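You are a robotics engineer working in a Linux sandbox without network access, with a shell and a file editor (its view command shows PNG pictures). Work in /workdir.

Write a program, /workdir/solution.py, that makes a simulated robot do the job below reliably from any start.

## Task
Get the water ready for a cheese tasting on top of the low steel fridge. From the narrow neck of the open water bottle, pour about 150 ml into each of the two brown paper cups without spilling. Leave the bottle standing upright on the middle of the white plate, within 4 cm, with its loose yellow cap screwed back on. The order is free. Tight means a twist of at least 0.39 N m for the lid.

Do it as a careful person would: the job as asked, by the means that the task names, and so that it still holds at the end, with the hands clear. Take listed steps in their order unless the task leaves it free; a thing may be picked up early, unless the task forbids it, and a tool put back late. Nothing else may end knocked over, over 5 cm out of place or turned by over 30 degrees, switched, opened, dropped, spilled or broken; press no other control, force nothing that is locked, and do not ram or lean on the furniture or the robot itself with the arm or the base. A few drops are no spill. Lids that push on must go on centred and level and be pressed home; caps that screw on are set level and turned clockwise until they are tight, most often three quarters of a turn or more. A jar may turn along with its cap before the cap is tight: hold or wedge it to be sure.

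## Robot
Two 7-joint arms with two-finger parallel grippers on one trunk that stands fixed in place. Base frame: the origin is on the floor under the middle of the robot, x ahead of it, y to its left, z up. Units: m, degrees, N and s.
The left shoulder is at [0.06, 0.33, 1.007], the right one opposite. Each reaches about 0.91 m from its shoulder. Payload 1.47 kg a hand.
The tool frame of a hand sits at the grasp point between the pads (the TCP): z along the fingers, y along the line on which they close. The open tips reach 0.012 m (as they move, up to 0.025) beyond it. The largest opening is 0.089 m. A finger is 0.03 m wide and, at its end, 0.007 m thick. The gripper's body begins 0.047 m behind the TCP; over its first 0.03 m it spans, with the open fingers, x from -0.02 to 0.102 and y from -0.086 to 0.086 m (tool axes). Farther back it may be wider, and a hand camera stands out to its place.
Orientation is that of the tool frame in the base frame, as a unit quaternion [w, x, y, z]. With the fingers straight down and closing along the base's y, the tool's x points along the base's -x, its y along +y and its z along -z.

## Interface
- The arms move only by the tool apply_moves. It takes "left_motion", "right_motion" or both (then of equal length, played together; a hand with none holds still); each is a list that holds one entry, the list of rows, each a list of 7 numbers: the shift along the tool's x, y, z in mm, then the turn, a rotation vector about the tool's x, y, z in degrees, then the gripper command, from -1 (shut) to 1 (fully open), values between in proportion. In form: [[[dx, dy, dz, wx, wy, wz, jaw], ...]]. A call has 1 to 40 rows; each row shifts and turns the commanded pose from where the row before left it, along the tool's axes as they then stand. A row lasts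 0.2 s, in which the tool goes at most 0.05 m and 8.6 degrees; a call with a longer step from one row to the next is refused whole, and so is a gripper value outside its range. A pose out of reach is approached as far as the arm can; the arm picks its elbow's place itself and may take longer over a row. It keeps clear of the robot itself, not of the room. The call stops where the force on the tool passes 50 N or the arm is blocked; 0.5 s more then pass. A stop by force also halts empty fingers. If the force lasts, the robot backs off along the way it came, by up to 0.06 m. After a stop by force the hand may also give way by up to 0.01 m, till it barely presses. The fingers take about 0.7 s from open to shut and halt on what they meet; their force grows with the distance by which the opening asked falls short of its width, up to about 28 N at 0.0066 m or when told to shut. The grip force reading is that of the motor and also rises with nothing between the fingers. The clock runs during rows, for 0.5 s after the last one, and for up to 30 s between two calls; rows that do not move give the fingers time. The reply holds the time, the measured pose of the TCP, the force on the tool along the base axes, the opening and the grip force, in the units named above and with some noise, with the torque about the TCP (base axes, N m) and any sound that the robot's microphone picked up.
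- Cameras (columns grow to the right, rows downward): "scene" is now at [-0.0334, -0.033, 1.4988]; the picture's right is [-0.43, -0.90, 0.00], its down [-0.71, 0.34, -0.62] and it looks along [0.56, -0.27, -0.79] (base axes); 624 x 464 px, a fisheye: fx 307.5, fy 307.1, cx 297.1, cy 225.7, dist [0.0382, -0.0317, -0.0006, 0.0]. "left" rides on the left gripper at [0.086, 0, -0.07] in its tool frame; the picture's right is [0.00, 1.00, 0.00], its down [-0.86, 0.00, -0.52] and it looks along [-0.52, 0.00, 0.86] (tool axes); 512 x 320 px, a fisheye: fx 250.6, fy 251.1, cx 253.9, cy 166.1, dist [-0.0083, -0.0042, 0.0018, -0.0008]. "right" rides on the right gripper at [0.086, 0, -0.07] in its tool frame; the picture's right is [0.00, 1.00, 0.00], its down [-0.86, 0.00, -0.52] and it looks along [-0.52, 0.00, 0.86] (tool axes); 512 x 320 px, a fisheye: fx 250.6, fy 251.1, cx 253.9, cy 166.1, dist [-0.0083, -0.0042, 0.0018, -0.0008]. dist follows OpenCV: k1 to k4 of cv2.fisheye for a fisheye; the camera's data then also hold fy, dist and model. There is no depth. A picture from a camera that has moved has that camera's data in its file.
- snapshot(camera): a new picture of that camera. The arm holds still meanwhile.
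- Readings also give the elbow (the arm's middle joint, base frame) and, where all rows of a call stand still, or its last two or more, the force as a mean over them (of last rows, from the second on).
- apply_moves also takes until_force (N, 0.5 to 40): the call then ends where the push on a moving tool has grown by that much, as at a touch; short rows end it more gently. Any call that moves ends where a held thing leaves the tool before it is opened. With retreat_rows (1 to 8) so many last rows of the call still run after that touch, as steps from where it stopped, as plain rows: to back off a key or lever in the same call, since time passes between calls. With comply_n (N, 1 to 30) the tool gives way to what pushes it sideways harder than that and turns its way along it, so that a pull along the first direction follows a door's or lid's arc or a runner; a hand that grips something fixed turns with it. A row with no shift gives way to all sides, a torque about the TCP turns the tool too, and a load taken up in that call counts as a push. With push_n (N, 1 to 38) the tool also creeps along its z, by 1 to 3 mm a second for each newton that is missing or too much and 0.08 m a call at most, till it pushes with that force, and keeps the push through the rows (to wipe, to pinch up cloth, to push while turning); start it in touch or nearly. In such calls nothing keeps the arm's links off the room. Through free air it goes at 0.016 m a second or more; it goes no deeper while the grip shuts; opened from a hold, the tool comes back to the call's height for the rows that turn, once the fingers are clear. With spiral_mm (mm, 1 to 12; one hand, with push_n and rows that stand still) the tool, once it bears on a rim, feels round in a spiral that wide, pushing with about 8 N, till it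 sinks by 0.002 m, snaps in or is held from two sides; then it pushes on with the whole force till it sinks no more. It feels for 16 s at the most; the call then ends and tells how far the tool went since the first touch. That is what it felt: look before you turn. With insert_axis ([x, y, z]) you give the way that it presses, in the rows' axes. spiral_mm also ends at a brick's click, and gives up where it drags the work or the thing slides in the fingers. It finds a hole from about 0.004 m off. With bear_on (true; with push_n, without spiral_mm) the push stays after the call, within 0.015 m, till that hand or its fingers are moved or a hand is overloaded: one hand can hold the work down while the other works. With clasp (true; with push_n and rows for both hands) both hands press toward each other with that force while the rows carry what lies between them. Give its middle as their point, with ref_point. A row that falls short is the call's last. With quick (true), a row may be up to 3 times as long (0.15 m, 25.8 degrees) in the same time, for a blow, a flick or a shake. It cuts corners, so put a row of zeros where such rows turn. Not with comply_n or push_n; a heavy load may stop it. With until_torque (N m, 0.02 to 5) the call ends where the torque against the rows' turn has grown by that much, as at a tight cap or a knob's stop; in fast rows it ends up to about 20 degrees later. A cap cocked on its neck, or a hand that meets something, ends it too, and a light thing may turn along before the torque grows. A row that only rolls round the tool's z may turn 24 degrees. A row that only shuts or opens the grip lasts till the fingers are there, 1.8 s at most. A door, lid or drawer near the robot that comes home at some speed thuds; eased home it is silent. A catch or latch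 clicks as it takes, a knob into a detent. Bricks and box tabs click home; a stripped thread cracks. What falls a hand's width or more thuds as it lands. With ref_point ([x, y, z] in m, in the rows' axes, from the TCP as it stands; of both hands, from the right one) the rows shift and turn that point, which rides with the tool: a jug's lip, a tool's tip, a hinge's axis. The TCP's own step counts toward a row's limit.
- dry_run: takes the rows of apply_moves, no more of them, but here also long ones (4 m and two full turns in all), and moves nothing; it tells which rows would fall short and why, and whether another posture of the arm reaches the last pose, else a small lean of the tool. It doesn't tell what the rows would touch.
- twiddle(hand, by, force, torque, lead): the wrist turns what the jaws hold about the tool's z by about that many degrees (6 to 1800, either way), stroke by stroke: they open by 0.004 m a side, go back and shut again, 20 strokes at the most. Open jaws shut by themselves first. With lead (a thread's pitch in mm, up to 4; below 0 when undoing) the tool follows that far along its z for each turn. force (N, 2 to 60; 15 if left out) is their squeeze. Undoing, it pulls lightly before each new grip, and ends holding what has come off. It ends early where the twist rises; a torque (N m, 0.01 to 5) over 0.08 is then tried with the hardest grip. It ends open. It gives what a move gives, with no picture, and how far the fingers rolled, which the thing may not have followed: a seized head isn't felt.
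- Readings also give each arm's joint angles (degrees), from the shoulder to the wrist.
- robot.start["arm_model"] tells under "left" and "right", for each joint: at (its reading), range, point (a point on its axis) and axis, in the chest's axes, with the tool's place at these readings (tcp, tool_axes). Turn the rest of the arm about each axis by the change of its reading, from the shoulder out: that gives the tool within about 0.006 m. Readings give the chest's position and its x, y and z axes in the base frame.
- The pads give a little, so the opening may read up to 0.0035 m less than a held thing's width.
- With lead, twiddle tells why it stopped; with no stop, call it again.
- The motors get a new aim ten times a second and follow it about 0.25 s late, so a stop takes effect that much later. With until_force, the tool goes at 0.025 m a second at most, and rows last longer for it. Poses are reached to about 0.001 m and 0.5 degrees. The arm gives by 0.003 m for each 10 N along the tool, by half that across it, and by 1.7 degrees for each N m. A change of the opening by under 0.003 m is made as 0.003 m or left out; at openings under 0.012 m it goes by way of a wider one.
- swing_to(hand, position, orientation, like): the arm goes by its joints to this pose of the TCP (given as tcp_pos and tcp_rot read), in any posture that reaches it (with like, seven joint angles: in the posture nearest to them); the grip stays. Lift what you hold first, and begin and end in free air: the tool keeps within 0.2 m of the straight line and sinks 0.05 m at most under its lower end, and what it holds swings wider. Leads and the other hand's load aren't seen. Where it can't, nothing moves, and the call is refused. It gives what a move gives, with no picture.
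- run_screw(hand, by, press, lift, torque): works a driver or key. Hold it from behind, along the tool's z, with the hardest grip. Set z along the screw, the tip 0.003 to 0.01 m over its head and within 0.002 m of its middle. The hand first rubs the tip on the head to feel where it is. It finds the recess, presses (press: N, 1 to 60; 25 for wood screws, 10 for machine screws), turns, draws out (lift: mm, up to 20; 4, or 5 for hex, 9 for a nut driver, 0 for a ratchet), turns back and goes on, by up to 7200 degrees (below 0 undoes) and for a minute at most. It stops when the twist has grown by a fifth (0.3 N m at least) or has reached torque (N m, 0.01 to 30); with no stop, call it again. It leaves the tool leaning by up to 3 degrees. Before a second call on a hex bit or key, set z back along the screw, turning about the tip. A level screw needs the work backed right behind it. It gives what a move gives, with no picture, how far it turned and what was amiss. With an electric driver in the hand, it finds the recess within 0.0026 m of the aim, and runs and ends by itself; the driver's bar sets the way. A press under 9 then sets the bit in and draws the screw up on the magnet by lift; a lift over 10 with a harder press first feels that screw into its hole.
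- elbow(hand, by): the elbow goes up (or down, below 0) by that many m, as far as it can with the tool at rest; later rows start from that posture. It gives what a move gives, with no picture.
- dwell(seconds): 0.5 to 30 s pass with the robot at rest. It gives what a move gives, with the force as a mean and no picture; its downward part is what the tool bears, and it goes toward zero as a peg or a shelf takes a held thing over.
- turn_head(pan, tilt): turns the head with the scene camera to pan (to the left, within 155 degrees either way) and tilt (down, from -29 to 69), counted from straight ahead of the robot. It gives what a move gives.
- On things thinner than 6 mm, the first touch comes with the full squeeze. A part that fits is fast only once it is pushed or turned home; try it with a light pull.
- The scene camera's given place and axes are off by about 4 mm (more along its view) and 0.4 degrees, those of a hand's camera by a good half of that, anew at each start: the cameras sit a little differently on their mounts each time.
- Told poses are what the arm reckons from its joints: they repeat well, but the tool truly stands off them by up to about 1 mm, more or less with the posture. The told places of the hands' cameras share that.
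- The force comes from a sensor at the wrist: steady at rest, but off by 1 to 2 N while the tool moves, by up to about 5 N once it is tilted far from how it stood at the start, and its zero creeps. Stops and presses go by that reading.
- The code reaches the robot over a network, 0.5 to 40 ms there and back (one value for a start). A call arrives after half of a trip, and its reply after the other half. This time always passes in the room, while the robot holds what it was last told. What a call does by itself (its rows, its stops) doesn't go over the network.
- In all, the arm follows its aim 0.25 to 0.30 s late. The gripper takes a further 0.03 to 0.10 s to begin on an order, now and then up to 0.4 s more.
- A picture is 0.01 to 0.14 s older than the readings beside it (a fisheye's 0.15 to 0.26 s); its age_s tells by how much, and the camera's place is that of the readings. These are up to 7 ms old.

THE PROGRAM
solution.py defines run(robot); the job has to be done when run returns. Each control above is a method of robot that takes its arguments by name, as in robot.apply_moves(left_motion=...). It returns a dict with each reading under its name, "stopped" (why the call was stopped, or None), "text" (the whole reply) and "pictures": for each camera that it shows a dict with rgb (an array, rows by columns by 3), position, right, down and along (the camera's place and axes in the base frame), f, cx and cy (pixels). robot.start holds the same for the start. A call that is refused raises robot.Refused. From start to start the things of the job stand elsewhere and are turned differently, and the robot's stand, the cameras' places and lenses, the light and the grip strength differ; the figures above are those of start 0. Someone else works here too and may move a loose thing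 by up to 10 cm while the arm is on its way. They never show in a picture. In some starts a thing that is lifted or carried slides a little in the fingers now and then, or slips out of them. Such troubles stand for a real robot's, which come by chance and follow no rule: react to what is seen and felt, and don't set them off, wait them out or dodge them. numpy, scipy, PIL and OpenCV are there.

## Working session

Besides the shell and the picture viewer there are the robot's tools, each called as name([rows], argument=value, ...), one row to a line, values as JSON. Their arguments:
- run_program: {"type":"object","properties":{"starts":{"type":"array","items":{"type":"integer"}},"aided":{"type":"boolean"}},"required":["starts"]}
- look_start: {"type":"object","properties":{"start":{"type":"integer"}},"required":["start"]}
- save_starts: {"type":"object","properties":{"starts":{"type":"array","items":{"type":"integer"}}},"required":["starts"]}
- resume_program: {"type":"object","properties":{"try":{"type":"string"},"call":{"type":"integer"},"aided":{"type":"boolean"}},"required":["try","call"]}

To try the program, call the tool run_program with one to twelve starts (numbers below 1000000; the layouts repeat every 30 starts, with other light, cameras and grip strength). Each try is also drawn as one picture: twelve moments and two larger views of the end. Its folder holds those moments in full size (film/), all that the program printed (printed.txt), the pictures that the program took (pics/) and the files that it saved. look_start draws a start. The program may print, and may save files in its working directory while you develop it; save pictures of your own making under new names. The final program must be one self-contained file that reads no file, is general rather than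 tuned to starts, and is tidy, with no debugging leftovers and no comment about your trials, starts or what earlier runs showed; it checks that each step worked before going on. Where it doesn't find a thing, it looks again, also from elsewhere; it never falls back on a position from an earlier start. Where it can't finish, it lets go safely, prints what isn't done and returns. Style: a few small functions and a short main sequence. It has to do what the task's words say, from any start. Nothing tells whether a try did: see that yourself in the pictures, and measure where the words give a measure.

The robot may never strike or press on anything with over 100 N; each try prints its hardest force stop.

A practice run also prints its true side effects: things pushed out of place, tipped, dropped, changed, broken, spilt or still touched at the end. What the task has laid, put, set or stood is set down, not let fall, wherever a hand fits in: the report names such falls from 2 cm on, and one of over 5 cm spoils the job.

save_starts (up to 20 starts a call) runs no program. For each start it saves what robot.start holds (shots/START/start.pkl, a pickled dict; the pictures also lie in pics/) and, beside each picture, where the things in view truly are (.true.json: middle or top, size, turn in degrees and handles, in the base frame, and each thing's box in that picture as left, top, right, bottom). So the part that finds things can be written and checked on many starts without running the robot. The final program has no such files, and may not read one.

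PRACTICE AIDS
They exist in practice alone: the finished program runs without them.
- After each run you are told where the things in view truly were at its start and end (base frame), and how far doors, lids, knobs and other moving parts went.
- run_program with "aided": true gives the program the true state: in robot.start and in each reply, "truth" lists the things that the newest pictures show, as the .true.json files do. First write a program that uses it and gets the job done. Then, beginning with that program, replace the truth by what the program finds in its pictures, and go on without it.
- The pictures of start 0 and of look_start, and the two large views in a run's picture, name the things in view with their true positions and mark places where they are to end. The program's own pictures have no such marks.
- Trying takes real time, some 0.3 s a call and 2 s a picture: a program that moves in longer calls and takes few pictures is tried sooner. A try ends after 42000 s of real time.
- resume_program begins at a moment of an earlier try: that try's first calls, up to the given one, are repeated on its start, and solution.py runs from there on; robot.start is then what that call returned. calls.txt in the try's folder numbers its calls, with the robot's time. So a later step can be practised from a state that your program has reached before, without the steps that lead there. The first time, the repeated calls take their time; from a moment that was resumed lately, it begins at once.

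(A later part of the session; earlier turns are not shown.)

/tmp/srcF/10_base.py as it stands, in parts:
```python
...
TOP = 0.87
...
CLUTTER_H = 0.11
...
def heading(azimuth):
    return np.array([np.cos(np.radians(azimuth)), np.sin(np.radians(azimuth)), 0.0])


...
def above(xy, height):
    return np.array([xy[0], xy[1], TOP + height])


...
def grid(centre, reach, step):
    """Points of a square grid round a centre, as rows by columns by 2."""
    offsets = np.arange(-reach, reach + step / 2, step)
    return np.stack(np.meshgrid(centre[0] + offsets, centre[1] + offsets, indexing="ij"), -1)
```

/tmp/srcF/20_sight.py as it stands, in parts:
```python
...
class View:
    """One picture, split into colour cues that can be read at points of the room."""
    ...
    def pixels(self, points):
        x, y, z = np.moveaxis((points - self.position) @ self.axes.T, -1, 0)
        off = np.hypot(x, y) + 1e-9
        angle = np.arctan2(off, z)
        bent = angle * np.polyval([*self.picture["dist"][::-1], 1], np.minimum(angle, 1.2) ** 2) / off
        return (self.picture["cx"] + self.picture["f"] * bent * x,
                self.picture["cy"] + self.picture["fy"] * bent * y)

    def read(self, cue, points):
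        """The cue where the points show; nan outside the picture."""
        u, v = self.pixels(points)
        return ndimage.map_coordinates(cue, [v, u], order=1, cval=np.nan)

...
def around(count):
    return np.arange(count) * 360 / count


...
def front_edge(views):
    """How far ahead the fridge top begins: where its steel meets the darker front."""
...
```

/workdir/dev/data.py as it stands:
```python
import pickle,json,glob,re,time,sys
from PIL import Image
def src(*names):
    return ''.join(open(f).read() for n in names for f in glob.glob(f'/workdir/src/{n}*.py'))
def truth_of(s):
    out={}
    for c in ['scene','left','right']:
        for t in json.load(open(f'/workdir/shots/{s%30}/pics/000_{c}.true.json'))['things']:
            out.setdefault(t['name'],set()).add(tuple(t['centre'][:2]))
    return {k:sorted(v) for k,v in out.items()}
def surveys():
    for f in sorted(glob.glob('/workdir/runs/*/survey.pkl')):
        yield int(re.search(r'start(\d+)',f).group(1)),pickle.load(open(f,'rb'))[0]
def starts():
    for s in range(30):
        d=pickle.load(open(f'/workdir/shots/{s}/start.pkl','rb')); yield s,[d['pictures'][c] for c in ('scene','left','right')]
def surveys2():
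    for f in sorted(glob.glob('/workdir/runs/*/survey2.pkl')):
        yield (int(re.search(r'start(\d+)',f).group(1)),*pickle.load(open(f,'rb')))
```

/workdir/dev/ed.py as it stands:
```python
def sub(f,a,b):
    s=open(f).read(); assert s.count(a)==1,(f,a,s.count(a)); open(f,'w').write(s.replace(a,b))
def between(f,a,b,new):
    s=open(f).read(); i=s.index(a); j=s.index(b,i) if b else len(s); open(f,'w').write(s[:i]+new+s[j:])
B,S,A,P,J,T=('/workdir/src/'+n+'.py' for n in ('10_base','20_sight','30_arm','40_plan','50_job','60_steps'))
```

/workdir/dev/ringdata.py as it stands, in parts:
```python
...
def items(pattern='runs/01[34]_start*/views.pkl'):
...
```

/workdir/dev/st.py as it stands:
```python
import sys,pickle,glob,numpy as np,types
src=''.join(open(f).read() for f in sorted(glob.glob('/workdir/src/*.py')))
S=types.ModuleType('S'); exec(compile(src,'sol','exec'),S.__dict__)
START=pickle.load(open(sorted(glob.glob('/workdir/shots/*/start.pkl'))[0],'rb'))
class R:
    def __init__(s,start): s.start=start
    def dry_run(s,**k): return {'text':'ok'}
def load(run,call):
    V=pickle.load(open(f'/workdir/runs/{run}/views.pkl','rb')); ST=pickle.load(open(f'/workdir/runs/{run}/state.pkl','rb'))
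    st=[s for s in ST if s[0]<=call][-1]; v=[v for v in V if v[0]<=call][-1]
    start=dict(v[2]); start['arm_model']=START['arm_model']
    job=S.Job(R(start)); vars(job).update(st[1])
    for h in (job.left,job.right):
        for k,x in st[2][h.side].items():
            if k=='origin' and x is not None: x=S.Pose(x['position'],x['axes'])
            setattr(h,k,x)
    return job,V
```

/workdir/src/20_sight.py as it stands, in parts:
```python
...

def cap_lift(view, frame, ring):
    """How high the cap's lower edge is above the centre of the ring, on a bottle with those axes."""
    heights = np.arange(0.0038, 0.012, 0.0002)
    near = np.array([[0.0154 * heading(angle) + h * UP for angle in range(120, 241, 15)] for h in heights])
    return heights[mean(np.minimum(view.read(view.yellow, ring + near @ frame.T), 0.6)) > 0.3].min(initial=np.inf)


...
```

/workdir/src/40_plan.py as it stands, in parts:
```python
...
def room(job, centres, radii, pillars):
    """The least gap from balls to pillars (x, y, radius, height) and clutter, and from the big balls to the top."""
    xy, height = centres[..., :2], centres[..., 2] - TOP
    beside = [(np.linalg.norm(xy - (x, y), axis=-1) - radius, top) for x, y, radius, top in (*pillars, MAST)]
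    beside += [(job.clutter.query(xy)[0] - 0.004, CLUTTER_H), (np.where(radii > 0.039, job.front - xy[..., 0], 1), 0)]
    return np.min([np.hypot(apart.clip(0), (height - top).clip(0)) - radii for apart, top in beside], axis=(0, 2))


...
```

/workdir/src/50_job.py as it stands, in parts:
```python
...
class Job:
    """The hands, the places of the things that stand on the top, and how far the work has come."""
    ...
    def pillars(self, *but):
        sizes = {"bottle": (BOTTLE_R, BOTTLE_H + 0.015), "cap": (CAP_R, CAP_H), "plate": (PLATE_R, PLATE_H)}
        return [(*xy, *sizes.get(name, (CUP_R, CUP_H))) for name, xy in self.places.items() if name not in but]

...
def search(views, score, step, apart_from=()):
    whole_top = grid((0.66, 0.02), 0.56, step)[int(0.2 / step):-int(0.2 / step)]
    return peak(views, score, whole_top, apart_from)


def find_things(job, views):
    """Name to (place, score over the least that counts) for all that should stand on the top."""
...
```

View /workdir/view/a.png

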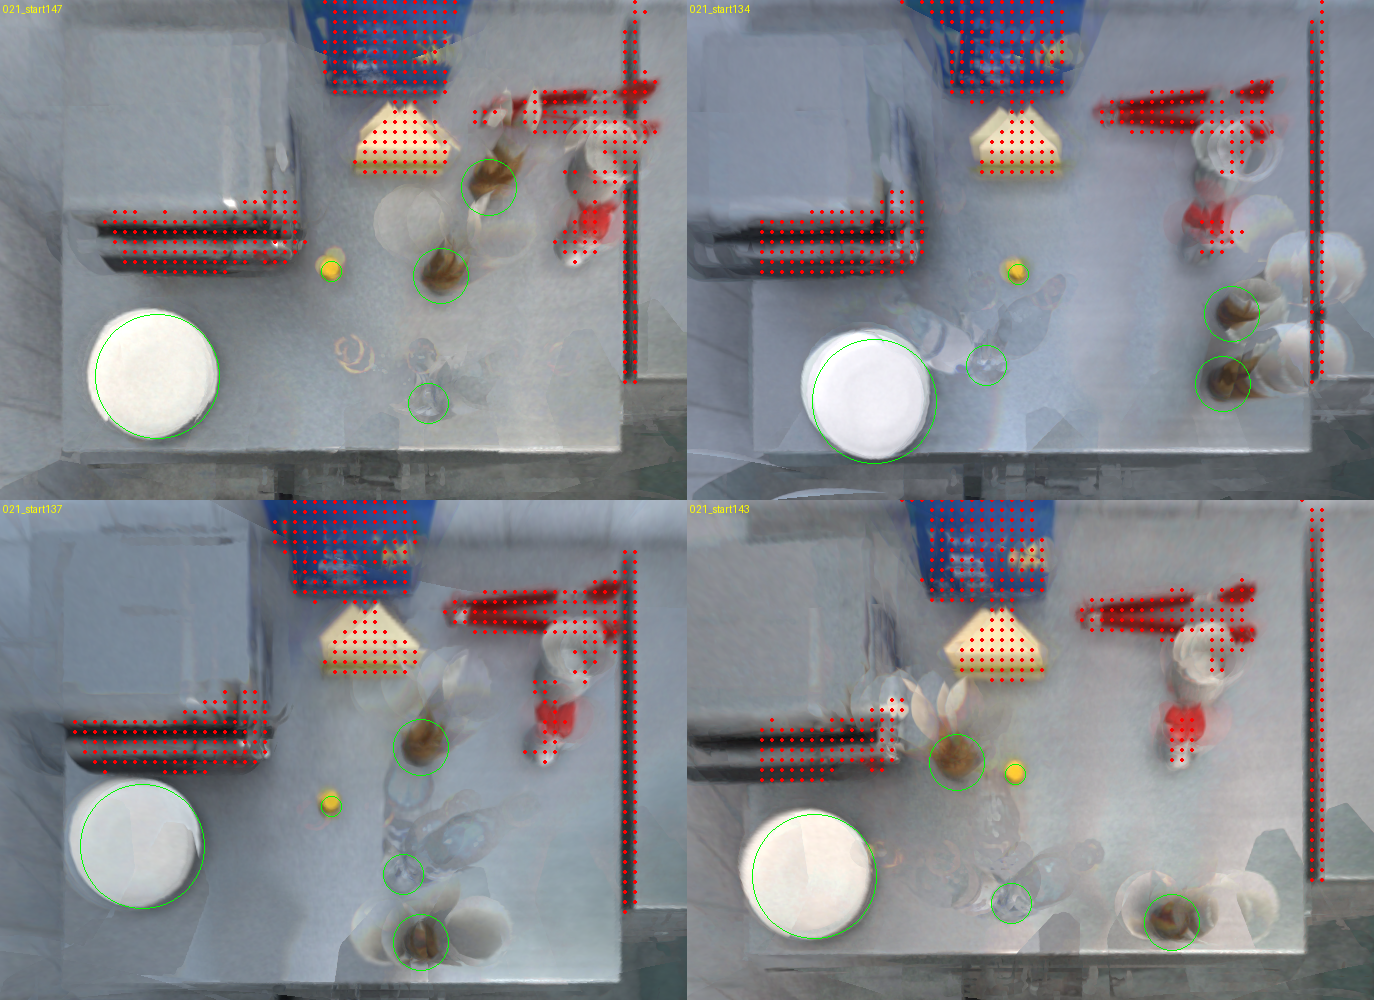

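```bash
cd /workdir && python3 - <<'EOF'
import json,glob
seen={}
for f in glob.glob('shots/*/pics/*.true.json'):
    for t in json.load(open(f))['things']:
        seen.setdefault(t['name'],t)
for k,t in seen.items(): print(k,{a:b for a,b in t.items() if a not in('name','box')})
import re,pickle,os
L={}
for f in sorted(glob.glob('runs/*/views.pkl')):
    s=int(re.search(r'start(\d+)',f).group(1)); L.setdefault(s%30,[]).append(f.split('/')[1])
for k in sorted(L): print(k,L[k])
EOF
cat dev/tplan.py | head -30; grep -l layouts.pkl dev/*.py
```

```text
water bottle {'centre': [0.504, -0.033, 0.976], 'size': [0.064, 0.064, 0.213], 'yaw': 97.0, 'tilt': 0, 'foot_top_z': [0.87, 1.083]}
paper cup {'centre': [0.669, -0.113, 0.926], 'size': [0.09, 0.088, 0.112], 'yaw': 71.0, 'tilt': 0, 'foot_top_z': [0.87, 0.982]}
tasting plate {'centre': [0.523, 0.328, 0.88], 'size': [0.2, 0.197, 0.02], 'yaw': -139.0, 'tilt': 0, 'foot_top_z': [0.87, 0.89]}
sandwich press switch {'centre': [0.659, 0.256, 0.898], 'handles': [[0.657, 0.256, 0.891]], 'moves': 'turns', 'axis': [0.0, -1.0, 0.0], 'pivot': [0.661, 0.256, 0.898], 'now': -7.0, 'shut_open': [-7.0, 7.0]}
dial {'centre': [0.642, -0.22, 0.918], 'moves': 'turns', 'axis': [0.0, 0.0, -1.0], 'pivot': [0.642, -0.22, 0.909], 'now': 0.0, 'shut_open': [0.0, 355.0]}
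0 ['013_start0']
1 ['016_start61', '017_start61']
2 ['014_start2', '016_start62', '018_start62']
3 ['016_start63', '018_start63']
4 ['013_start4']
7 ['013_start7', '014_start7', '016_start7', '017_start7', '018_start7']
8 ['016_start68', '018_start68']
10 ['016_start70']
11 ['014_start11', '016_start11', '018_start11']
12 ['016_start72', '018_start72', '021_start132']
13 ['021_start133']
14 ['021_start134']
15 ['019_start105']
16 ['019_start106']
17 ['016_start77', '021_start137']
18 ['021_start138']
19 ['019_start109']
20 ['014_start20', '016_start20', '018_start20', '019_start110']
21 ['016_start81', '017_start81', '018_start81', '021_start141']
22 ['014_start22', '019_start112']
23 ['013_start23', '014_start23', '021_start143']
24 ['019_start114']
25 ['021_start145']
26 ['021_start146']
27 ['021_start147']
28 ['021_start148']
29 ['016_start89', '021_start149']
import sys; sys.path.insert(0,'dev')
from data import *
exec(src('10','20','30','40'))
np.set_printoptions(precision=3,suppress=True,linewidth=200)
def best(hand,ways,pillars,front,opening,load=()):
    r=[]
    for bonus,poses,label in ways:
        slack=min(hand.slack(p) for p in poses)
        if slack>0.003:
            gap=min(room(balls(hand,p,opening,load),pillars,front) for p in poses)
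            r.append((bonus*(gap>0)+min(gap,0.035)+0.5*min(slack,0.04)*(gap>0),round(gap*1000),round(slack*1000),tuple(np.round(label).astype(int).tolist())))
    return max(r)[1:] if r else None
for s,(P,f,cl,known,rd) in sorted(pickle.load(open('dev/scenes.pkl','rb')).items()):
    L=Hand(None,'left',rd); R=Hand(None,'right',rd); t0=time.time()
    C=[(x,y,0.004,CLUTTER_H) for x,y in cl]; pil=lambda *k:np.array(C+[known[i] for i in k])
    b=P['water bottle']
    g=best(R,[(bo-0.001*p,[side_pose(b,0.118,az,p),side_pose(b,0.26,az,p,0.06)],(az,p)) for az,bo in azimuths(R,b,70,5) for p in (10,18)],pil(0,1,3,4),f,0.08)
    p=g[2][1]; ring=(RING_H-0.118)*(UP@axes(0,p)); out=[f'grasp {g}']
    for k,c in enumerate(P['cups']):
        w=best(R,[(bo-0.0002*abs(sd),[peering_pose(c,az,p,sd)]+[pouring_pose(c,az,p,sd,ring,t) for t in (68,80,100)],(az,sd)) for az,bo in azimuths(R,c,80,10) for sd in (-65,-50,-35,35,50,65)],pil(1-k,3,4),f,0.06,bottle_balls(p,0.118))
        out.append(f'pour {w}')
    c=P['lid']
    w=best(L,[(bo+0.0003*p,[cap_pose(c,h,az,p) for h in (0,0.05,0.12)],(az,p)) for az,bo in azimuths(L,c,90,10) for p in (90,75,60,50,40)],pil(0,1,4),f,0.05)
    out.append(f'cap {w}'); c=P['tasting plate']
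    w=best(R,[(bo,[side_pose(c,0.127,az,10),side_pose(c,0.27,az,10),side_pose(c,0.129,az,0,0.008)],(az,)) for az,bo in azimuths(R,c,60,5)],pil(0,1),f,0.08)
    out.append(f'plate {w}')
    print(s,'  '.join(out),round(time.time()-t0,1))
dev/caps.py
dev/fake.py
```

```bash
cd /workdir && cat >> dev/st.py <<'EOF'
import json,re
from PIL import Image, ImageDraw
RUNS={int(re.search(r'start(\d+)',r).group(1))%30:r for r in sorted(glob.glob('/workdir/runs/019_*')+glob.glob('/workdir/runs/020_*')+glob.glob('/workdir/runs/021_*'))}
def pic(f):
    j=json.load(open(f)); j['rgb']=np.array(Image.open(f[:-5]+'.png').convert('RGB')); return j
def survey_pics(run):
    return [pic(f) for f in sorted(glob.glob(run+'/pics/*.json'))[3:10]]
EOF
cat > /tmp/w/h0.py <<'EOF'
import sys; sys.path.insert(0,'/workdir/dev')
from st import *
out={}
for n,run in sorted(RUNS.items()):
    P=survey_pics(run); views=[S.View(p) for p in P]
    job=S.Job(R(START)); f=S.find_things(job,views); job.places={k:v[0] for k,v in f.items()}
    out[n]=dict(places=job.places,front=S.front_edge(views),pillars=job.pillars())
    print(n,run[-12:],{k:(v[0].round(3).tolist(),round(float(v[1]),1)) for k,v in f.items()},out[n]['front'].round(3),flush=True)
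pickle.dump(out,open('/workdir/dev/found30.pkl','wb'))
EOF
time python3 /tmp/w/h0.py; ls runs/020_start120/pics | head -22 | tr '\n' ' '
```

```text
0 020_start120 {'first cup': ([0.582, -0.378], 1.9), 'second cup': ([0.648, -0.13], 1.9), 'plate': ([0.524, 0.196], 1.6), 'cap': ([0.705, 0.02], 2.8), 'bottle': ([0.835, 0.02], 1.4)} 0.426
1 020_start121 {'first cup': ([0.666, 0.032], 1.9), 'second cup': ([0.46, -0.284], 1.4), 'plate': ([0.468, 0.284], 1.5), 'cap': ([0.66, 0.12], 2.6), 'bottle': ([0.525, 0.085], 3.2)} 0.374
2 020_start122 {'first cup': ([0.85, 0.044], 2.0), 'second cup': ([0.546, -0.026], 1.7), 'plate': ([0.572, 0.404], 1.8), 'cap': ([0.76, 0.12], 2.6), 'bottle': ([0.525, 0.095], 3.2)} 0.47
3 020_start123 {'first cup': ([0.67, -0.116], 1.7), 'second cup': ([0.518, -0.17], 1.2), 'plate': ([0.524, 0.332], 1.6), 'cap': ([0.71, 0.07], 2.5), 'bottle': ([0.505, -0.035], 2.3)} 0.422
4 020_start124 {'first cup': ([0.692, -0.042], 2.0), 'second cup': ([0.48, -0.122], 1.5), 'plate': ([0.548, 0.316], 1.8), 'cap': ([0.705, 0.07], 2.7), 'bottle': ([0.475, 0.03], 2.4)} 0.422
5 020_start125 {'first cup': ([0.664, -0.114], 1.8), 'second cup': ([0.492, -0.318], 1.5), 'plate': ([0.556, 0.108], 1.7), 'cap': ([0.71, 0.02], 2.7), 'bottle': ([0.46, -0.07], 1.8)} 0.426
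6 020_start126 {'first cup': ([0.666, -0.088], 1.8), 'second cup': ([0.502, -0.026], 1.6), 'plate': ([0.524, 0.284], 1.5), 'cap': ([0.705, 0.12], 2.0), 'bottle': ([0.575, 0.12], 3.1)} 0.422
7 020_start127 {'first cup': ([0.612, -0.252], 1.9), 'second cup': ([0.536, -0.028], 1.8), 'plate': ([0.532, 0.42], 1.8), 'cap': ([0.655, 0.07], 3.0), 'bottle': ([0.765, -0.015], 3.2)} 0.374
8 020_start128 {'first cup': ([0.802, -0.124], 1.8), 'second cup': ([0.54, -0.094], 1.6), 'plate': ([0.524, 0.236], 1.7), 'cap': ([0.71, 0.07], 2.4), 'bottle': ([0.675, -0.02], 2.0)} 0.422
9 020_start129 {'first cup': ([0.69, -0.078], 2.1), 'second cup': ([0.512, -0.324], 1.6), 'plate': ([0.548, 0.372], 1.6), 'cap': ([0.705, 0.07], 2.9), 'bottle': ([0.49, 0.185], 2.7)} 0.422
10 020_start130 {'first cup': ([0.69, -0.132], 1.8), 'second cup': ([0.528, -0.23], 1.4), 'plate': ([0.556, 0.244], 1.7), 'cap': ([0.71, 0.02], 3.0), 'bottle': ([0.51, -0.08], 2.3)} 0.426
11 020_start131 {'first cup': ([0.574, -0.052], 1.6), 'second cup': ([0.506, -0.29], 1.3), 'plate': ([0.508, 0.332], 1.7), 'cap': ([0.71, 0.075], 2.3), 'bottle': ([0.59, 0.055], 2.2)} 0.422
12 021_start132 {'first cup': ([0.628, -0.364], 1.9), 'second cup': ([0.42, -0.132], 1.3), 'plate': ([0.492, 0.244], 1.6), 'cap': ([0.66, 0.02], 3.0), 'bottle': ([0.435, -0.01], 2.7)} 0.378
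13 021_start133 {'first cup': ([0.712, -0.11], 1.9), 'second cup': ([0.736, -0.248], 1.8), 'plate': ([0.596, 0.268], 1.8), 'cap': ([0.765, 0.12], 1.9), 'bottle': ([0.7, 0.025], 2.4)} 0.47
14 021_start134 {'first cup': ([0.536, -0.258], 1.7), 'second cup': ([0.648, -0.272], 1.6), 'plate': ([0.508, 0.3], 1.8), 'cap': ([0.71, 0.07], 2.8), 'bottle': ([0.565, 0.12], 2.5)} 0.422
15 019_start105 {'first cup': ([0.814, -0.174], 1.9), 'second cup': ([0.486, -0.196], 1.3), 'plate': ([0.532, 0.34], 1.8), 'cap': ([0.71, 0.07], 2.8), 'bottle': ([0.665, -0.045], 2.3)} 0.422
16 019_start106 {'first cup': ([0.7, -0.124], 1.7), 'second cup': ([0.476, -0.244], 1.4), 'plate': ([0.572, 0.3], 1.7), 'cap': ([0.71, 0.12], 2.6), 'bottle': ([0.53, -0.085], 2.9)} 0.426
17 021_start137 {'first cup': ([0.754, -0.074], 1.9), 'second cup': ([0.442, -0.074], 1.3), 'plate': ([0.596, 0.372], 1.8), 'cap': ([0.66, 0.07], 2.6), 'bottle': ([0.55, -0.045], 3.2)} 0.374
18 021_start138 {'first cup': ([0.742, -0.042], 1.7), 'second cup': ([0.54, -0.208], 1.8), 'plate': ([0.532, 0.372], 1.7), 'cap': ([0.71, 0.07], 2.9), 'bottle': ([0.62, -0.07], 2.3)} 0.422
19 019_start109 {'first cup': ([0.732, -0.052], 1.6), 'second cup': ([0.466, -0.36], 1.4), 'plate': ([0.532, 0.3], 1.8), 'cap': ([0.66, 0.07], 2.7), 'bottle': ([0.595, -0.065], 2.2)} 0.378
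20 019_start110 {'first cup': ([0.604, 0.028], 1.7), 'second cup': ([0.536, -0.206], 1.5), 'plate': ([0.58, 0.204], 1.8), 'cap': ([0.71, 0.07], 1.7), 'bottle': ([0.475, -0.06], 2.7)} 0.422
21 021_start141 {'first cup': ([0.718, -0.092], 2.0), 'second cup': ([0.584, -0.326], 1.8), 'plate': ([0.532, 0.292], 1.8), 'cap': ([0.71, 0.02], 2.9), 'bottle': ([0.775, 0.1], 2.1)} 0.426
22 019_start112 {'first cup': ([0.76, -0.134], 1.8), 'second cup': ([0.484, -0.062], 1.3), 'plate': ([0.468, 0.308], 1.6), 'cap': ([0.665, 0.125], 2.5), 'bottle': ([0.48, 0.06], 2.3)} 0.378
23 021_start143 {'first cup': ([0.73, 0.168], 2.0), 'second cup': ([0.474, -0.176], 1.3), 'plate': ([0.548, 0.396], 1.7), 'cap': ([0.71, 0.075], 2.5), 'bottle': ([0.505, 0.08], 2.8)} 0.426
24 019_start114 {'first cup': ([0.624, -0.34], 2.0), 'second cup': ([0.564, -0.034], 1.7), 'plate': ([0.54, 0.324], 1.7), 'cap': ([0.66, 0.07], 2.8), 'bottle': ([0.475, 0.145], 2.5)} 0.374
25 021_start145 {'first cup': ([0.684, -0.024], 1.8), 'second cup': ([0.51, -0.142], 1.3), 'plate': ([0.532, 0.308], 1.5), 'cap': ([0.705, 0.075], 2.2), 'bottle': ([0.485, 0.1], 2.2)} 0.422
26 021_start146 {'first cup': ([0.582, -0.364], 1.7), 'second cup': ([0.432, -0.3], 1.3), 'plate': ([0.54, 0.228], 1.6), 'cap': ([0.66, 0.02], 2.7), 'bottle': ([0.425, 0.035], 1.9)} 0.374
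27 021_start147 {'first cup': ([0.85, -0.182], 1.9), 'second cup': ([0.708, -0.106], 1.9), 'plate': ([0.548, 0.348], 1.8), 'cap': ([0.715, 0.07], 2.7), 'bottle': ([0.505, -0.085], 2.7)} 0.422
28 021_start148 {'first cup': ([0.622, -0.14], 1.8), 'second cup': ([0.524, -0.356], 1.2), 'plate': ([0.484, 0.308], 1.7), 'cap': ([0.66, 0.02], 2.8), 'bottle': ([0.495, -0.19], 2.1)} 0.374
29 021_start149 {'first cup': ([0.842, -0.046], 2.1), 'second cup': ([0.56, -0.268], 1.6), 'plate': ([0.548, 0.38], 1.6), 'cap': ([0.71, 0.115], 2.6), 'bottle': ([0.81, 0.075], 2.2)} 0.422
000_left.json 000_left.png 000_right.json 000_right.png 000_scene.json 000_scene.png 012_left.json 012_left.png 015_left.json 015_left.png 017_left.json 017_left.png 019_right.json 019_right.png 022_right.json 022_right.png 024_right.json 024_right.png 025_scene.json 025_scene.png 030_right.json 030_right.png 
real	1m17.166s
user	1m12.594s
sys	0m4.187s
```

```bash
cd /workdir && cat > /tmp/w/h1.py <<'EOF'
import sys; sys.path.insert(0,'/workdir/dev')
from st import *
import cv2
from scipy import ndimage
F=pickle.load(open('/workdir/dev/found30.pkl','rb'))
def clutter_points(views, front, known):
    xy = S.grid((front + 0.5, 0.0), 0.48, 0.008)
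    points = np.stack([np.insert(xy, 2, S.TOP + h, axis=-1) for h in np.arange(0, 0.16, 0.01)])
    votes = []
    for view in views:
        edges = ndimage.gaussian_gradient_magnitude(view.light, 1.0)
        busy = (edges > 0.05) | (view.light < -0.7) | (np.abs(view.cool) > 0.25)
        vote = ndimage.binary_closing(busy, iterations=3).astype(np.float32)
        for x, y, radius, height in known:
            outline = np.array([S.above((x, y), h) + (radius + 0.014) * S.heading(a) for h in (0, height) for a in S.around(16)])
            cv2.fillConvexPoly(vote, cv2.convexHull(np.int32(view.pixels(outline)).T.copy()), np.nan)
        votes.append(view.read(vote, points))
    votes = np.array(votes)
    filled = ndimage.binary_opening(np.nansum(votes, 0) >= 0.75 * np.isfinite(votes).sum(0).clip(2), np.ones((1,2,2)))
    return points[filled]
def top(view,n=400):
    x,y=np.meshgrid(np.linspace(1.15,0.35,n),np.linspace(0.6,-0.5,int(n*1.1/0.8)),indexing='ij')
    pts=np.dstack([x,y,np.full(x.shape,S.TOP)]); rgb=view.picture['rgb']
    return np.dstack([np.nan_to_num(view.read(rgb[...,k].astype(float),pts)) for k in range(3)])
def draw(n,views,C,pil):
    a=np.median([top(v) for v in views],0); im=Image.fromarray((a*1.2).clip(0,255).astype(np.uint8)); d=ImageDraw.Draw(im)
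    f=lambda p:((0.6-p[1])/0.8*400,(1.15-p[0])/0.8*400)
    for p in C[np.argsort(C[:,2])]:
        u,v=f(p); c=cv2.applyColorMap(np.uint8([[min(255,(p[2]-S.TOP)/0.15*255)]]),cv2.COLORMAP_JET)[0,0][::-1]; d.rectangle((u-1,v-1,u+1,v+1),fill=tuple(int(x) for x in c))
    for x,y,r,h in pil: u,v=f((x,y)); r*=400/0.8; d.ellipse((u-r,v-r,u+r,v+r),outline='lime')
    for k in range(16): c=cv2.applyColorMap(np.uint8([[k*17]]),cv2.COLORMAP_JET)[0,0][::-1]; d.text((30+k*18,388),str(k),fill=tuple(int(x) for x in c))
    d.text((3,3),str(n),fill='yellow'); return im
def sheet(ims,cols=3):
    w,h=ims[0].size; sh=Image.new('RGB',(cols*w,h*((len(ims)+cols-1)//cols)))
    for i,im in enumerate(ims): sh.paste(im,(i%cols*w,i//cols*h))
    sh.save('/workdir/view/a.png')
if __name__=='__main__':
    import time
    ims=[]
    for n in map(int,sys.argv[1:]):
        views=[S.View(p) for p in survey_pics(RUNS[n])]; t=time.time()
        C=clutter_points(views,F[n]['front'],F[n]['pillars']); print(n,len(C),time.time()-t)
        ims.append(draw(n,views,C,F[n]['pillars']))
    sheet(ims)
EOF
python3 /tmp/w/h1.py 27 14 17 23 0 2 5 9 26
```

```text
27 24335 0.15606904029846191
14 24129 0.1419370174407959
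17 23956 0.13520526885986328
23 22633 0.13696885108947754
0 24971 0.13084721565246582
2 24122 0.13993144035339355
5 23505 0.1333615779876709
9 22488 0.14674091339111328
26 25052 0.1398177146911621
```

View /workdir/view/a.png

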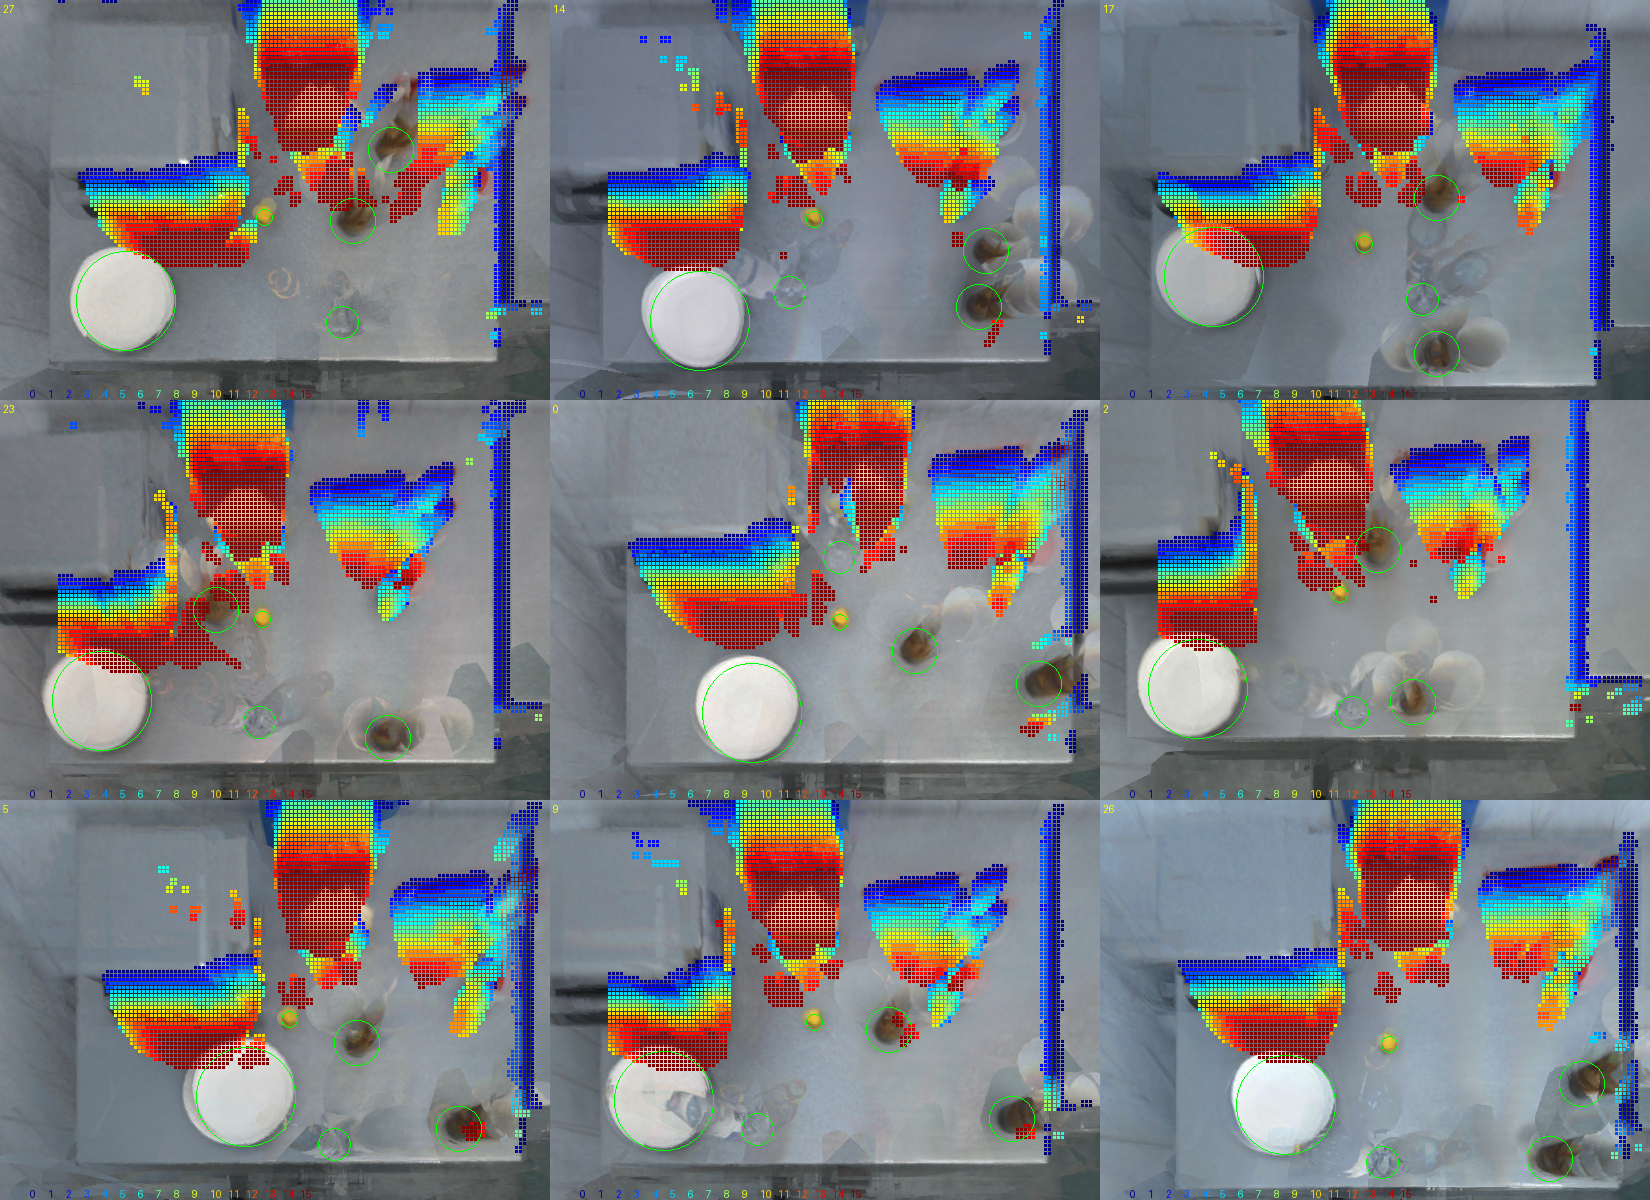

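```bash
cd /workdir && cat > /tmp/w/h2.py <<'EOF'
import sys; sys.path.insert(0,'/workdir/dev'); sys.path.insert(0,'/tmp/w')
from h1 import *
def clutter_points(views, front, known):
    xy = S.grid((front + 0.5, 0.0), 0.48, 0.008)
    points = np.stack([np.insert(xy, 2, S.TOP + h, axis=-1) for h in np.arange(0, 0.16, 0.01)])
    votes = []
    for view in views:
        edges = ndimage.gaussian_gradient_magnitude(view.light, 1.0)
        busy = (edges > 0.05) | (view.light < -0.7) | (np.abs(view.cool) > 0.25)
        vote = ndimage.binary_closing(busy, iterations=3).astype(np.float32)
        for x, y, radius, height in known:
            outline = np.array([S.above((x, y), h) + (radius + 0.014) * S.heading(a) for h in (0, height) for a in S.around(16)])
            cv2.fillConvexPoly(vote, cv2.convexHull(np.int32(view.pixels(outline)).T.copy()), np.nan)
        votes.append(view.read(vote, points))
    votes = np.array(votes); n=np.isfinite(votes).sum(0).clip(2)
    share=np.nansum(votes, 0)/n
    ground = ndimage.binary_opening(share[0] >= 0.75)
    filled=np.logical_and.accumulate([ground,*(share[1:]>=SH)])
    return points[filled]
if __name__=='__main__':
    ims=[]; SH=float(sys.argv[1])
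    for n in map(int,sys.argv[2:]):
        views=[S.View(p) for p in survey_pics(RUNS[n])]
        C=clutter_points(views,F[n]['front'],F[n]['pillars'])
        ims.append(draw(n,views,C,F[n]['pillars']))
    sheet(ims)
EOF
python3 /tmp/w/h2.py 0.9 27 14 17 23 0 2
```

```text
(no output)
```

View /workdir/view/a.png

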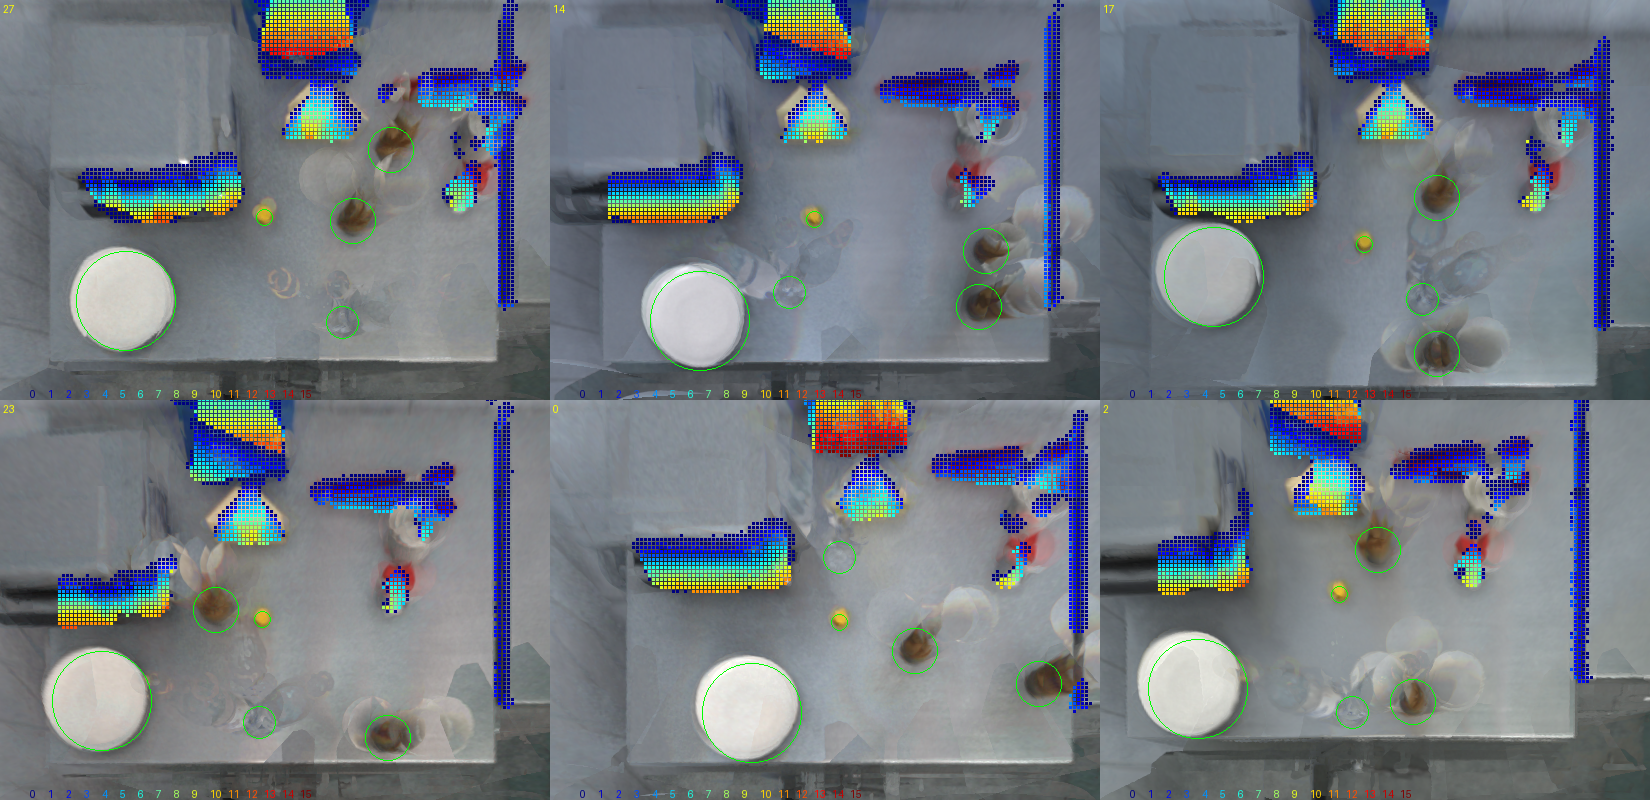

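```bash
cd /workdir && cat > /tmp/w/h3.py <<'EOF'
import sys; sys.path.insert(0,'/workdir/dev'); sys.path.insert(0,'/tmp/w')
from h1 import *
def clutter_points(views, front, known):
    xy = S.grid((front + 0.5, 0.0), 0.48, 0.008)
    points = np.stack([np.insert(xy, 2, S.TOP + h, axis=-1) for h in np.arange(0, 0.16, 0.01)])
    votes = []
    for view in views:
        edges = ndimage.gaussian_gradient_magnitude(view.light, 1.0)
        busy = (edges > 0.05) | (view.light < -0.7) | (np.abs(view.cool) > 0.25)
        vote = ndimage.binary_closing(busy, iterations=3).astype(np.float32)
        for x, y, radius, height in known:
            outline = np.array([S.above((x, y), h) + (radius + 0.014) * S.heading(a) for h in (0, height) for a in S.around(16)])
            cv2.fillConvexPoly(vote, cv2.convexHull(np.int32(view.pixels(outline)).T.copy()), np.nan)
        votes.append(view.read(vote, points))
    votes = np.array(votes); n=np.isfinite(votes).sum(0).clip(2)
    share=np.nansum(votes, 0)/n
    filled=ndimage.binary_opening(share>=0.9,np.ones((1,2,2)))
    return points[filled]
if __name__=='__main__':
    ims=[]
    for n in map(int,sys.argv[1:]):
        views=[S.View(p) for p in survey_pics(RUNS[n])]
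        C=clutter_points(views,F[n]['front'],F[n]['pillars'])
        ims.append(draw(n,views,C,F[n]['pillars']))
    sheet(ims)
EOF
python3 /tmp/w/h3.py 27 14 17 23 0 2
```

```text
(no output)
```

View /workdir/view/a.png

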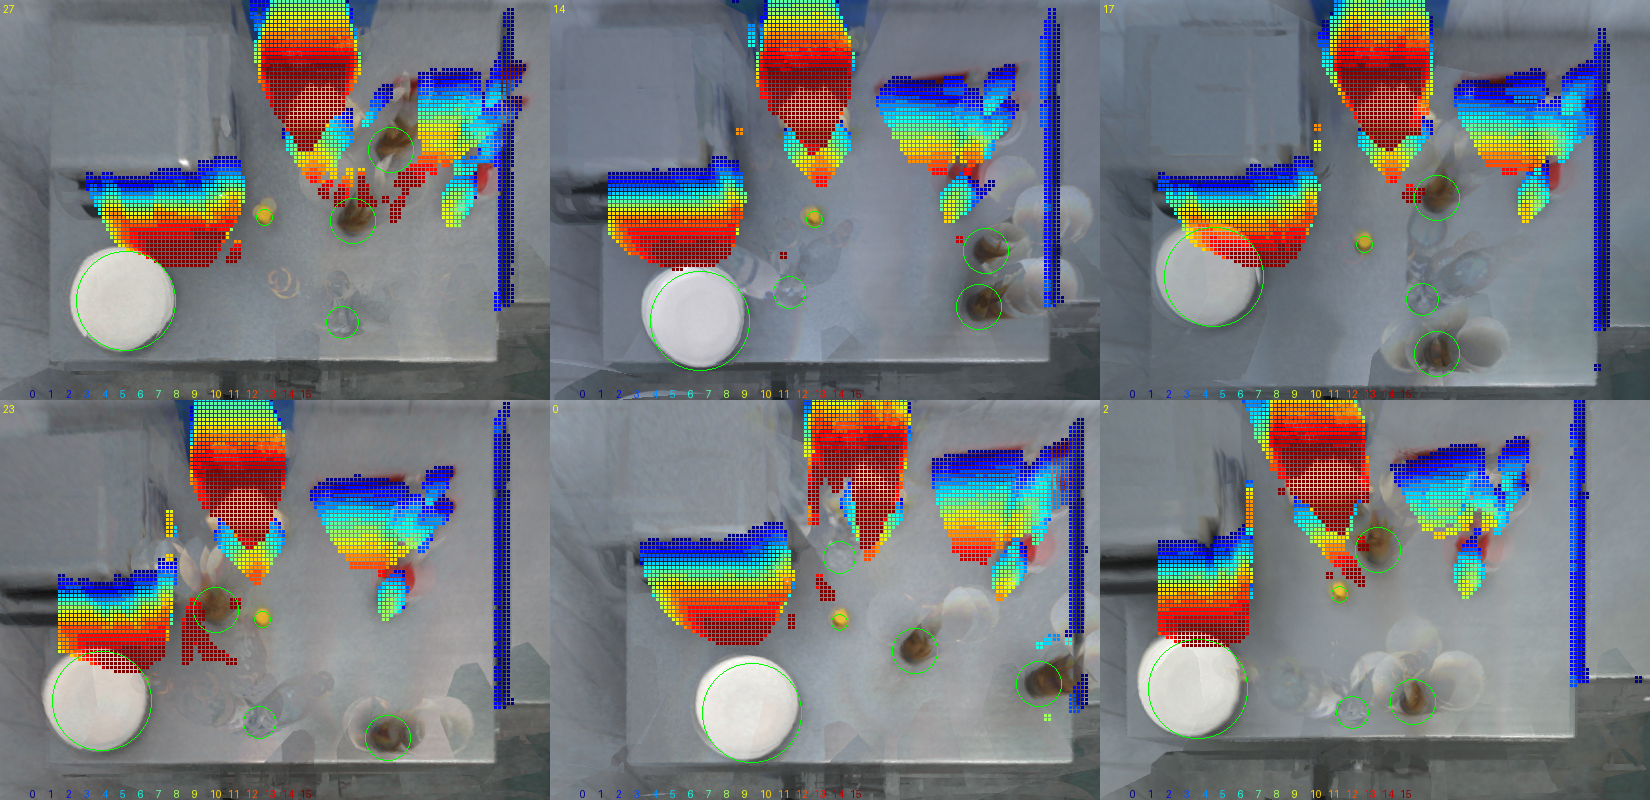

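```bash
cd /workdir && cp -r src /tmp/srcG && cat > /tmp/e.py <<'EOF'
import sys; sys.path.insert(0,'/workdir/dev')
from ed import *
between(S,'def clutter_points','def cap_lift','''def busy_pixels(view, known):
    """Where the picture shows something other than plain steel; nan on the known pillars."""
    edges = ndimage.gaussian_gradient_magnitude(view.light, 1.0)
    busy = (edges > 0.05) | (view.light < -0.7) | (np.abs(view.cool) > 0.25)
    busy = ndimage.binary_closing(busy, iterations=3).astype(np.float32)
    for *xy, radius, height in known:
        outline = np.array([above(xy, h) + (radius + 0.014) * heading(angle) for h in (0, height) for angle in around(16)])
        cv2.fillConvexPoly(busy, cv2.convexHull(np.column_stack(view.pixels(outline)).astype(np.int32)), np.nan)
    return busy


def clutter_points(views, front, known):
    """Points that fill the other things on the top: columns that no view sees through, as high as their neighbours."""
    xy = grid((front + 0.5, 0.0), 0.48, 0.008)
    points = np.array([np.insert(xy, 2, TOP + height, axis=-1) for height in np.linspace(0, CLUTTER_H, 12)])
    votes = np.array([view.read(busy_pixels(view, known), points) for view in views])
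    share = np.nansum(votes, 0) / np.isfinite(votes).sum(0).clip(2)
    ground = ndimage.binary_opening(share[0] >= 0.75)
    columns = np.logical_and.accumulate([ground, *(share[1:] >= 0.9)])
    return points[ndimage.maximum_filter(columns, (1, 21, 3)) & ground]


''')
sub(P,'''    beside += [(job.clutter.query(xy)[0] - 0.004, CLUTTER_H), (np.where(radii > 0.039, job.front - xy[..., 0], 1), 0)]
    return np.min([np.hypot(apart.clip(0), (height - top).clip(0)) - radii for apart, top in beside], axis=(0, 2))
''','''    beside.append((np.where(radii > 0.039, job.front - xy[..., 0], 1), 0))
    distances = [np.hypot(apart.clip(0), (height - top).clip(0)) for apart, top in beside]
    distances.append(job.clutter.query(centres, distance_upper_bound=0.12)[0] - 0.004)
    return np.min(distances - radii, axis=(0, 2))
''')
EOF
python3 /tmp/e.py && cat > /tmp/w/h4.py <<'EOF'
import sys; sys.path.insert(0,'/workdir/dev'); sys.path.insert(0,'/tmp/w')
from h1 import *
LAY={}; ims=[]
for n in range(30):
    views=[S.View(p) for p in survey_pics(RUNS[n])]; f=F[n]; P=f['places']
    C=S.clutter_points(views,f['front'],f['pillars'])
    LAY[n]=dict(cups=[P['first cup'],P['second cup']],plate=P['plate'],cap=P['cap'],bottle=P['bottle'],front=f['front'],clutter=C)
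    ims.append(draw(n,views,C,f['pillars']).resize((330,240)))
pickle.dump(LAY,open('/workdir/dev/layouts.pkl','wb')); sheet(ims,5)
EOF
cp dev/layouts.pkl dev/layouts_old.pkl; python3 /tmp/w/h4.py
```

```text
Still running in the background as job /tmp/bash_jobs.1000/38f5d014250a (pid 12088).
```

View /workdir/view/a.png

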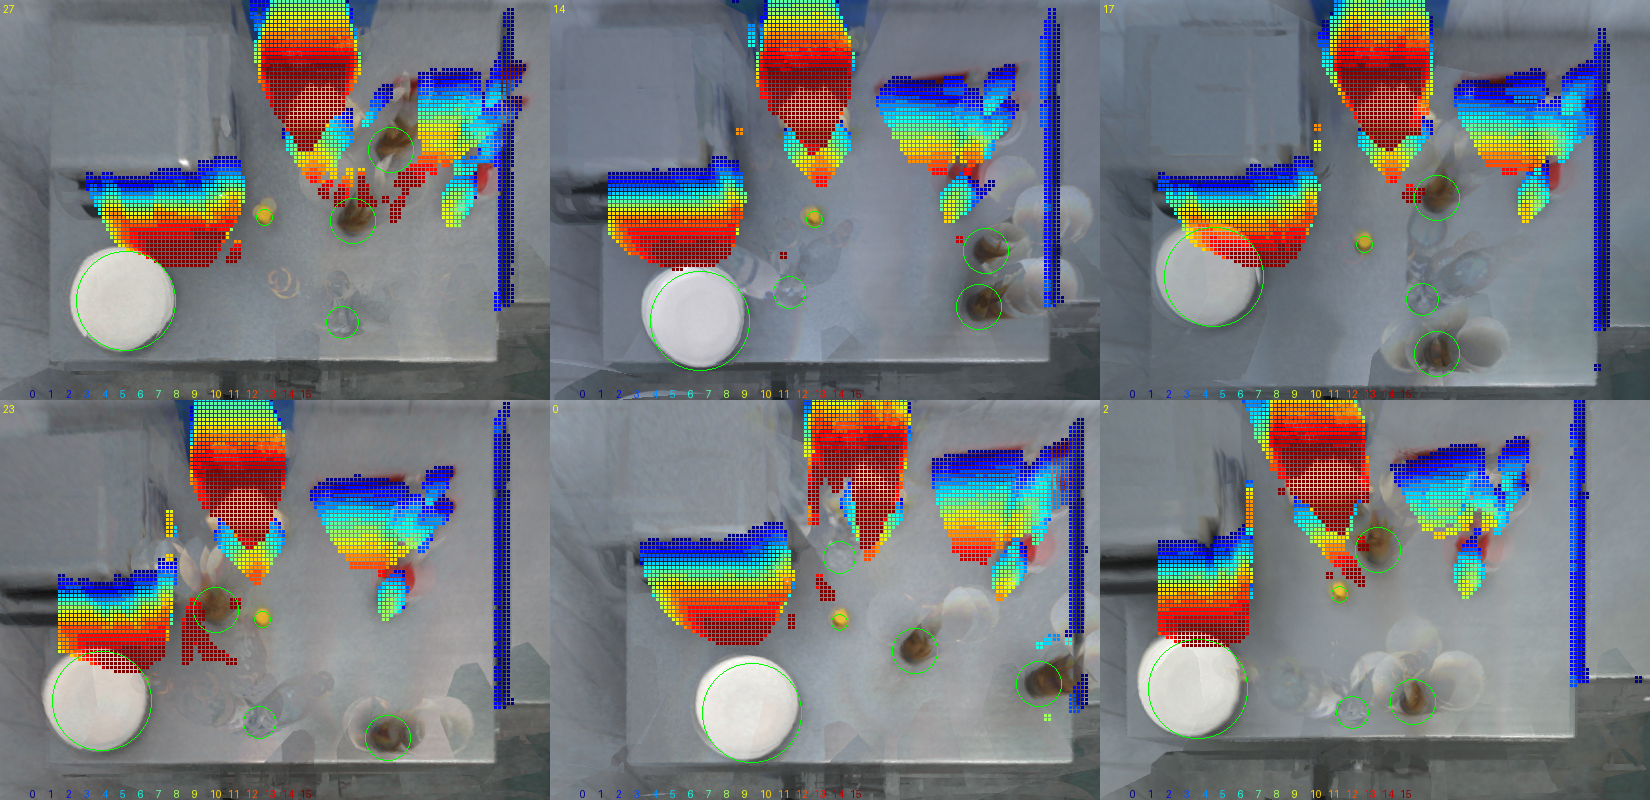

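```bash
ps aux --sort=-%cpu | head -5 | cut -c1-200; cat /tmp/bash_jobs.1000/38f5d014250a/std*; ls -la /workdir/dev/layouts*.pkl
```

```text
USER       PID %CPU %MEM    VSZ   RSS TTY      STAT START   TIME COMMAND
root         1  0.2  0.3  66440 14408 ?        S<Ll Jan01   5:11 /process_api --firecracker-init --addr 0.0.0.0:2024 --max-ws-buffer-size 32768 --block-local-connections --log-vsock-port 5002 --contro
root     11765  0.1  0.0      0     0 ?        I    21:12   0:03 [kdamond.0]
-rw-r--r-- 1 agent agent 117654 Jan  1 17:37 /workdir/dev/layouts.pkl
-rw-r--r-- 1 agent agent 117654 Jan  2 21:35 /workdir/dev/layouts_old.pkl
```

```bash
kill -- -$(cat /tmp/bash_jobs.1000/38f5d014250a/pid); cd /workdir; sed -i '1i import faulthandler; faulthandler.dump_traceback_later(100,exit=True)' /tmp/w/h4.py; sed -i 's/^    LAY\[n\]=/    print(n,len(C),flush=True); LAY[n]=/' /tmp/w/h4.py; timeout 200 python3 /tmp/w/h4.py 2>&1 | tail -40
```

```text
0 20445
1 14114
2 18414
Timeout (0:01:40)!
Thread 0x00007fc96c2a4780 (most recent call first):
  File "/tmp/w/h1.py", line 29 in draw
  File "/tmp/w/h4.py", line 9 in <module>
```

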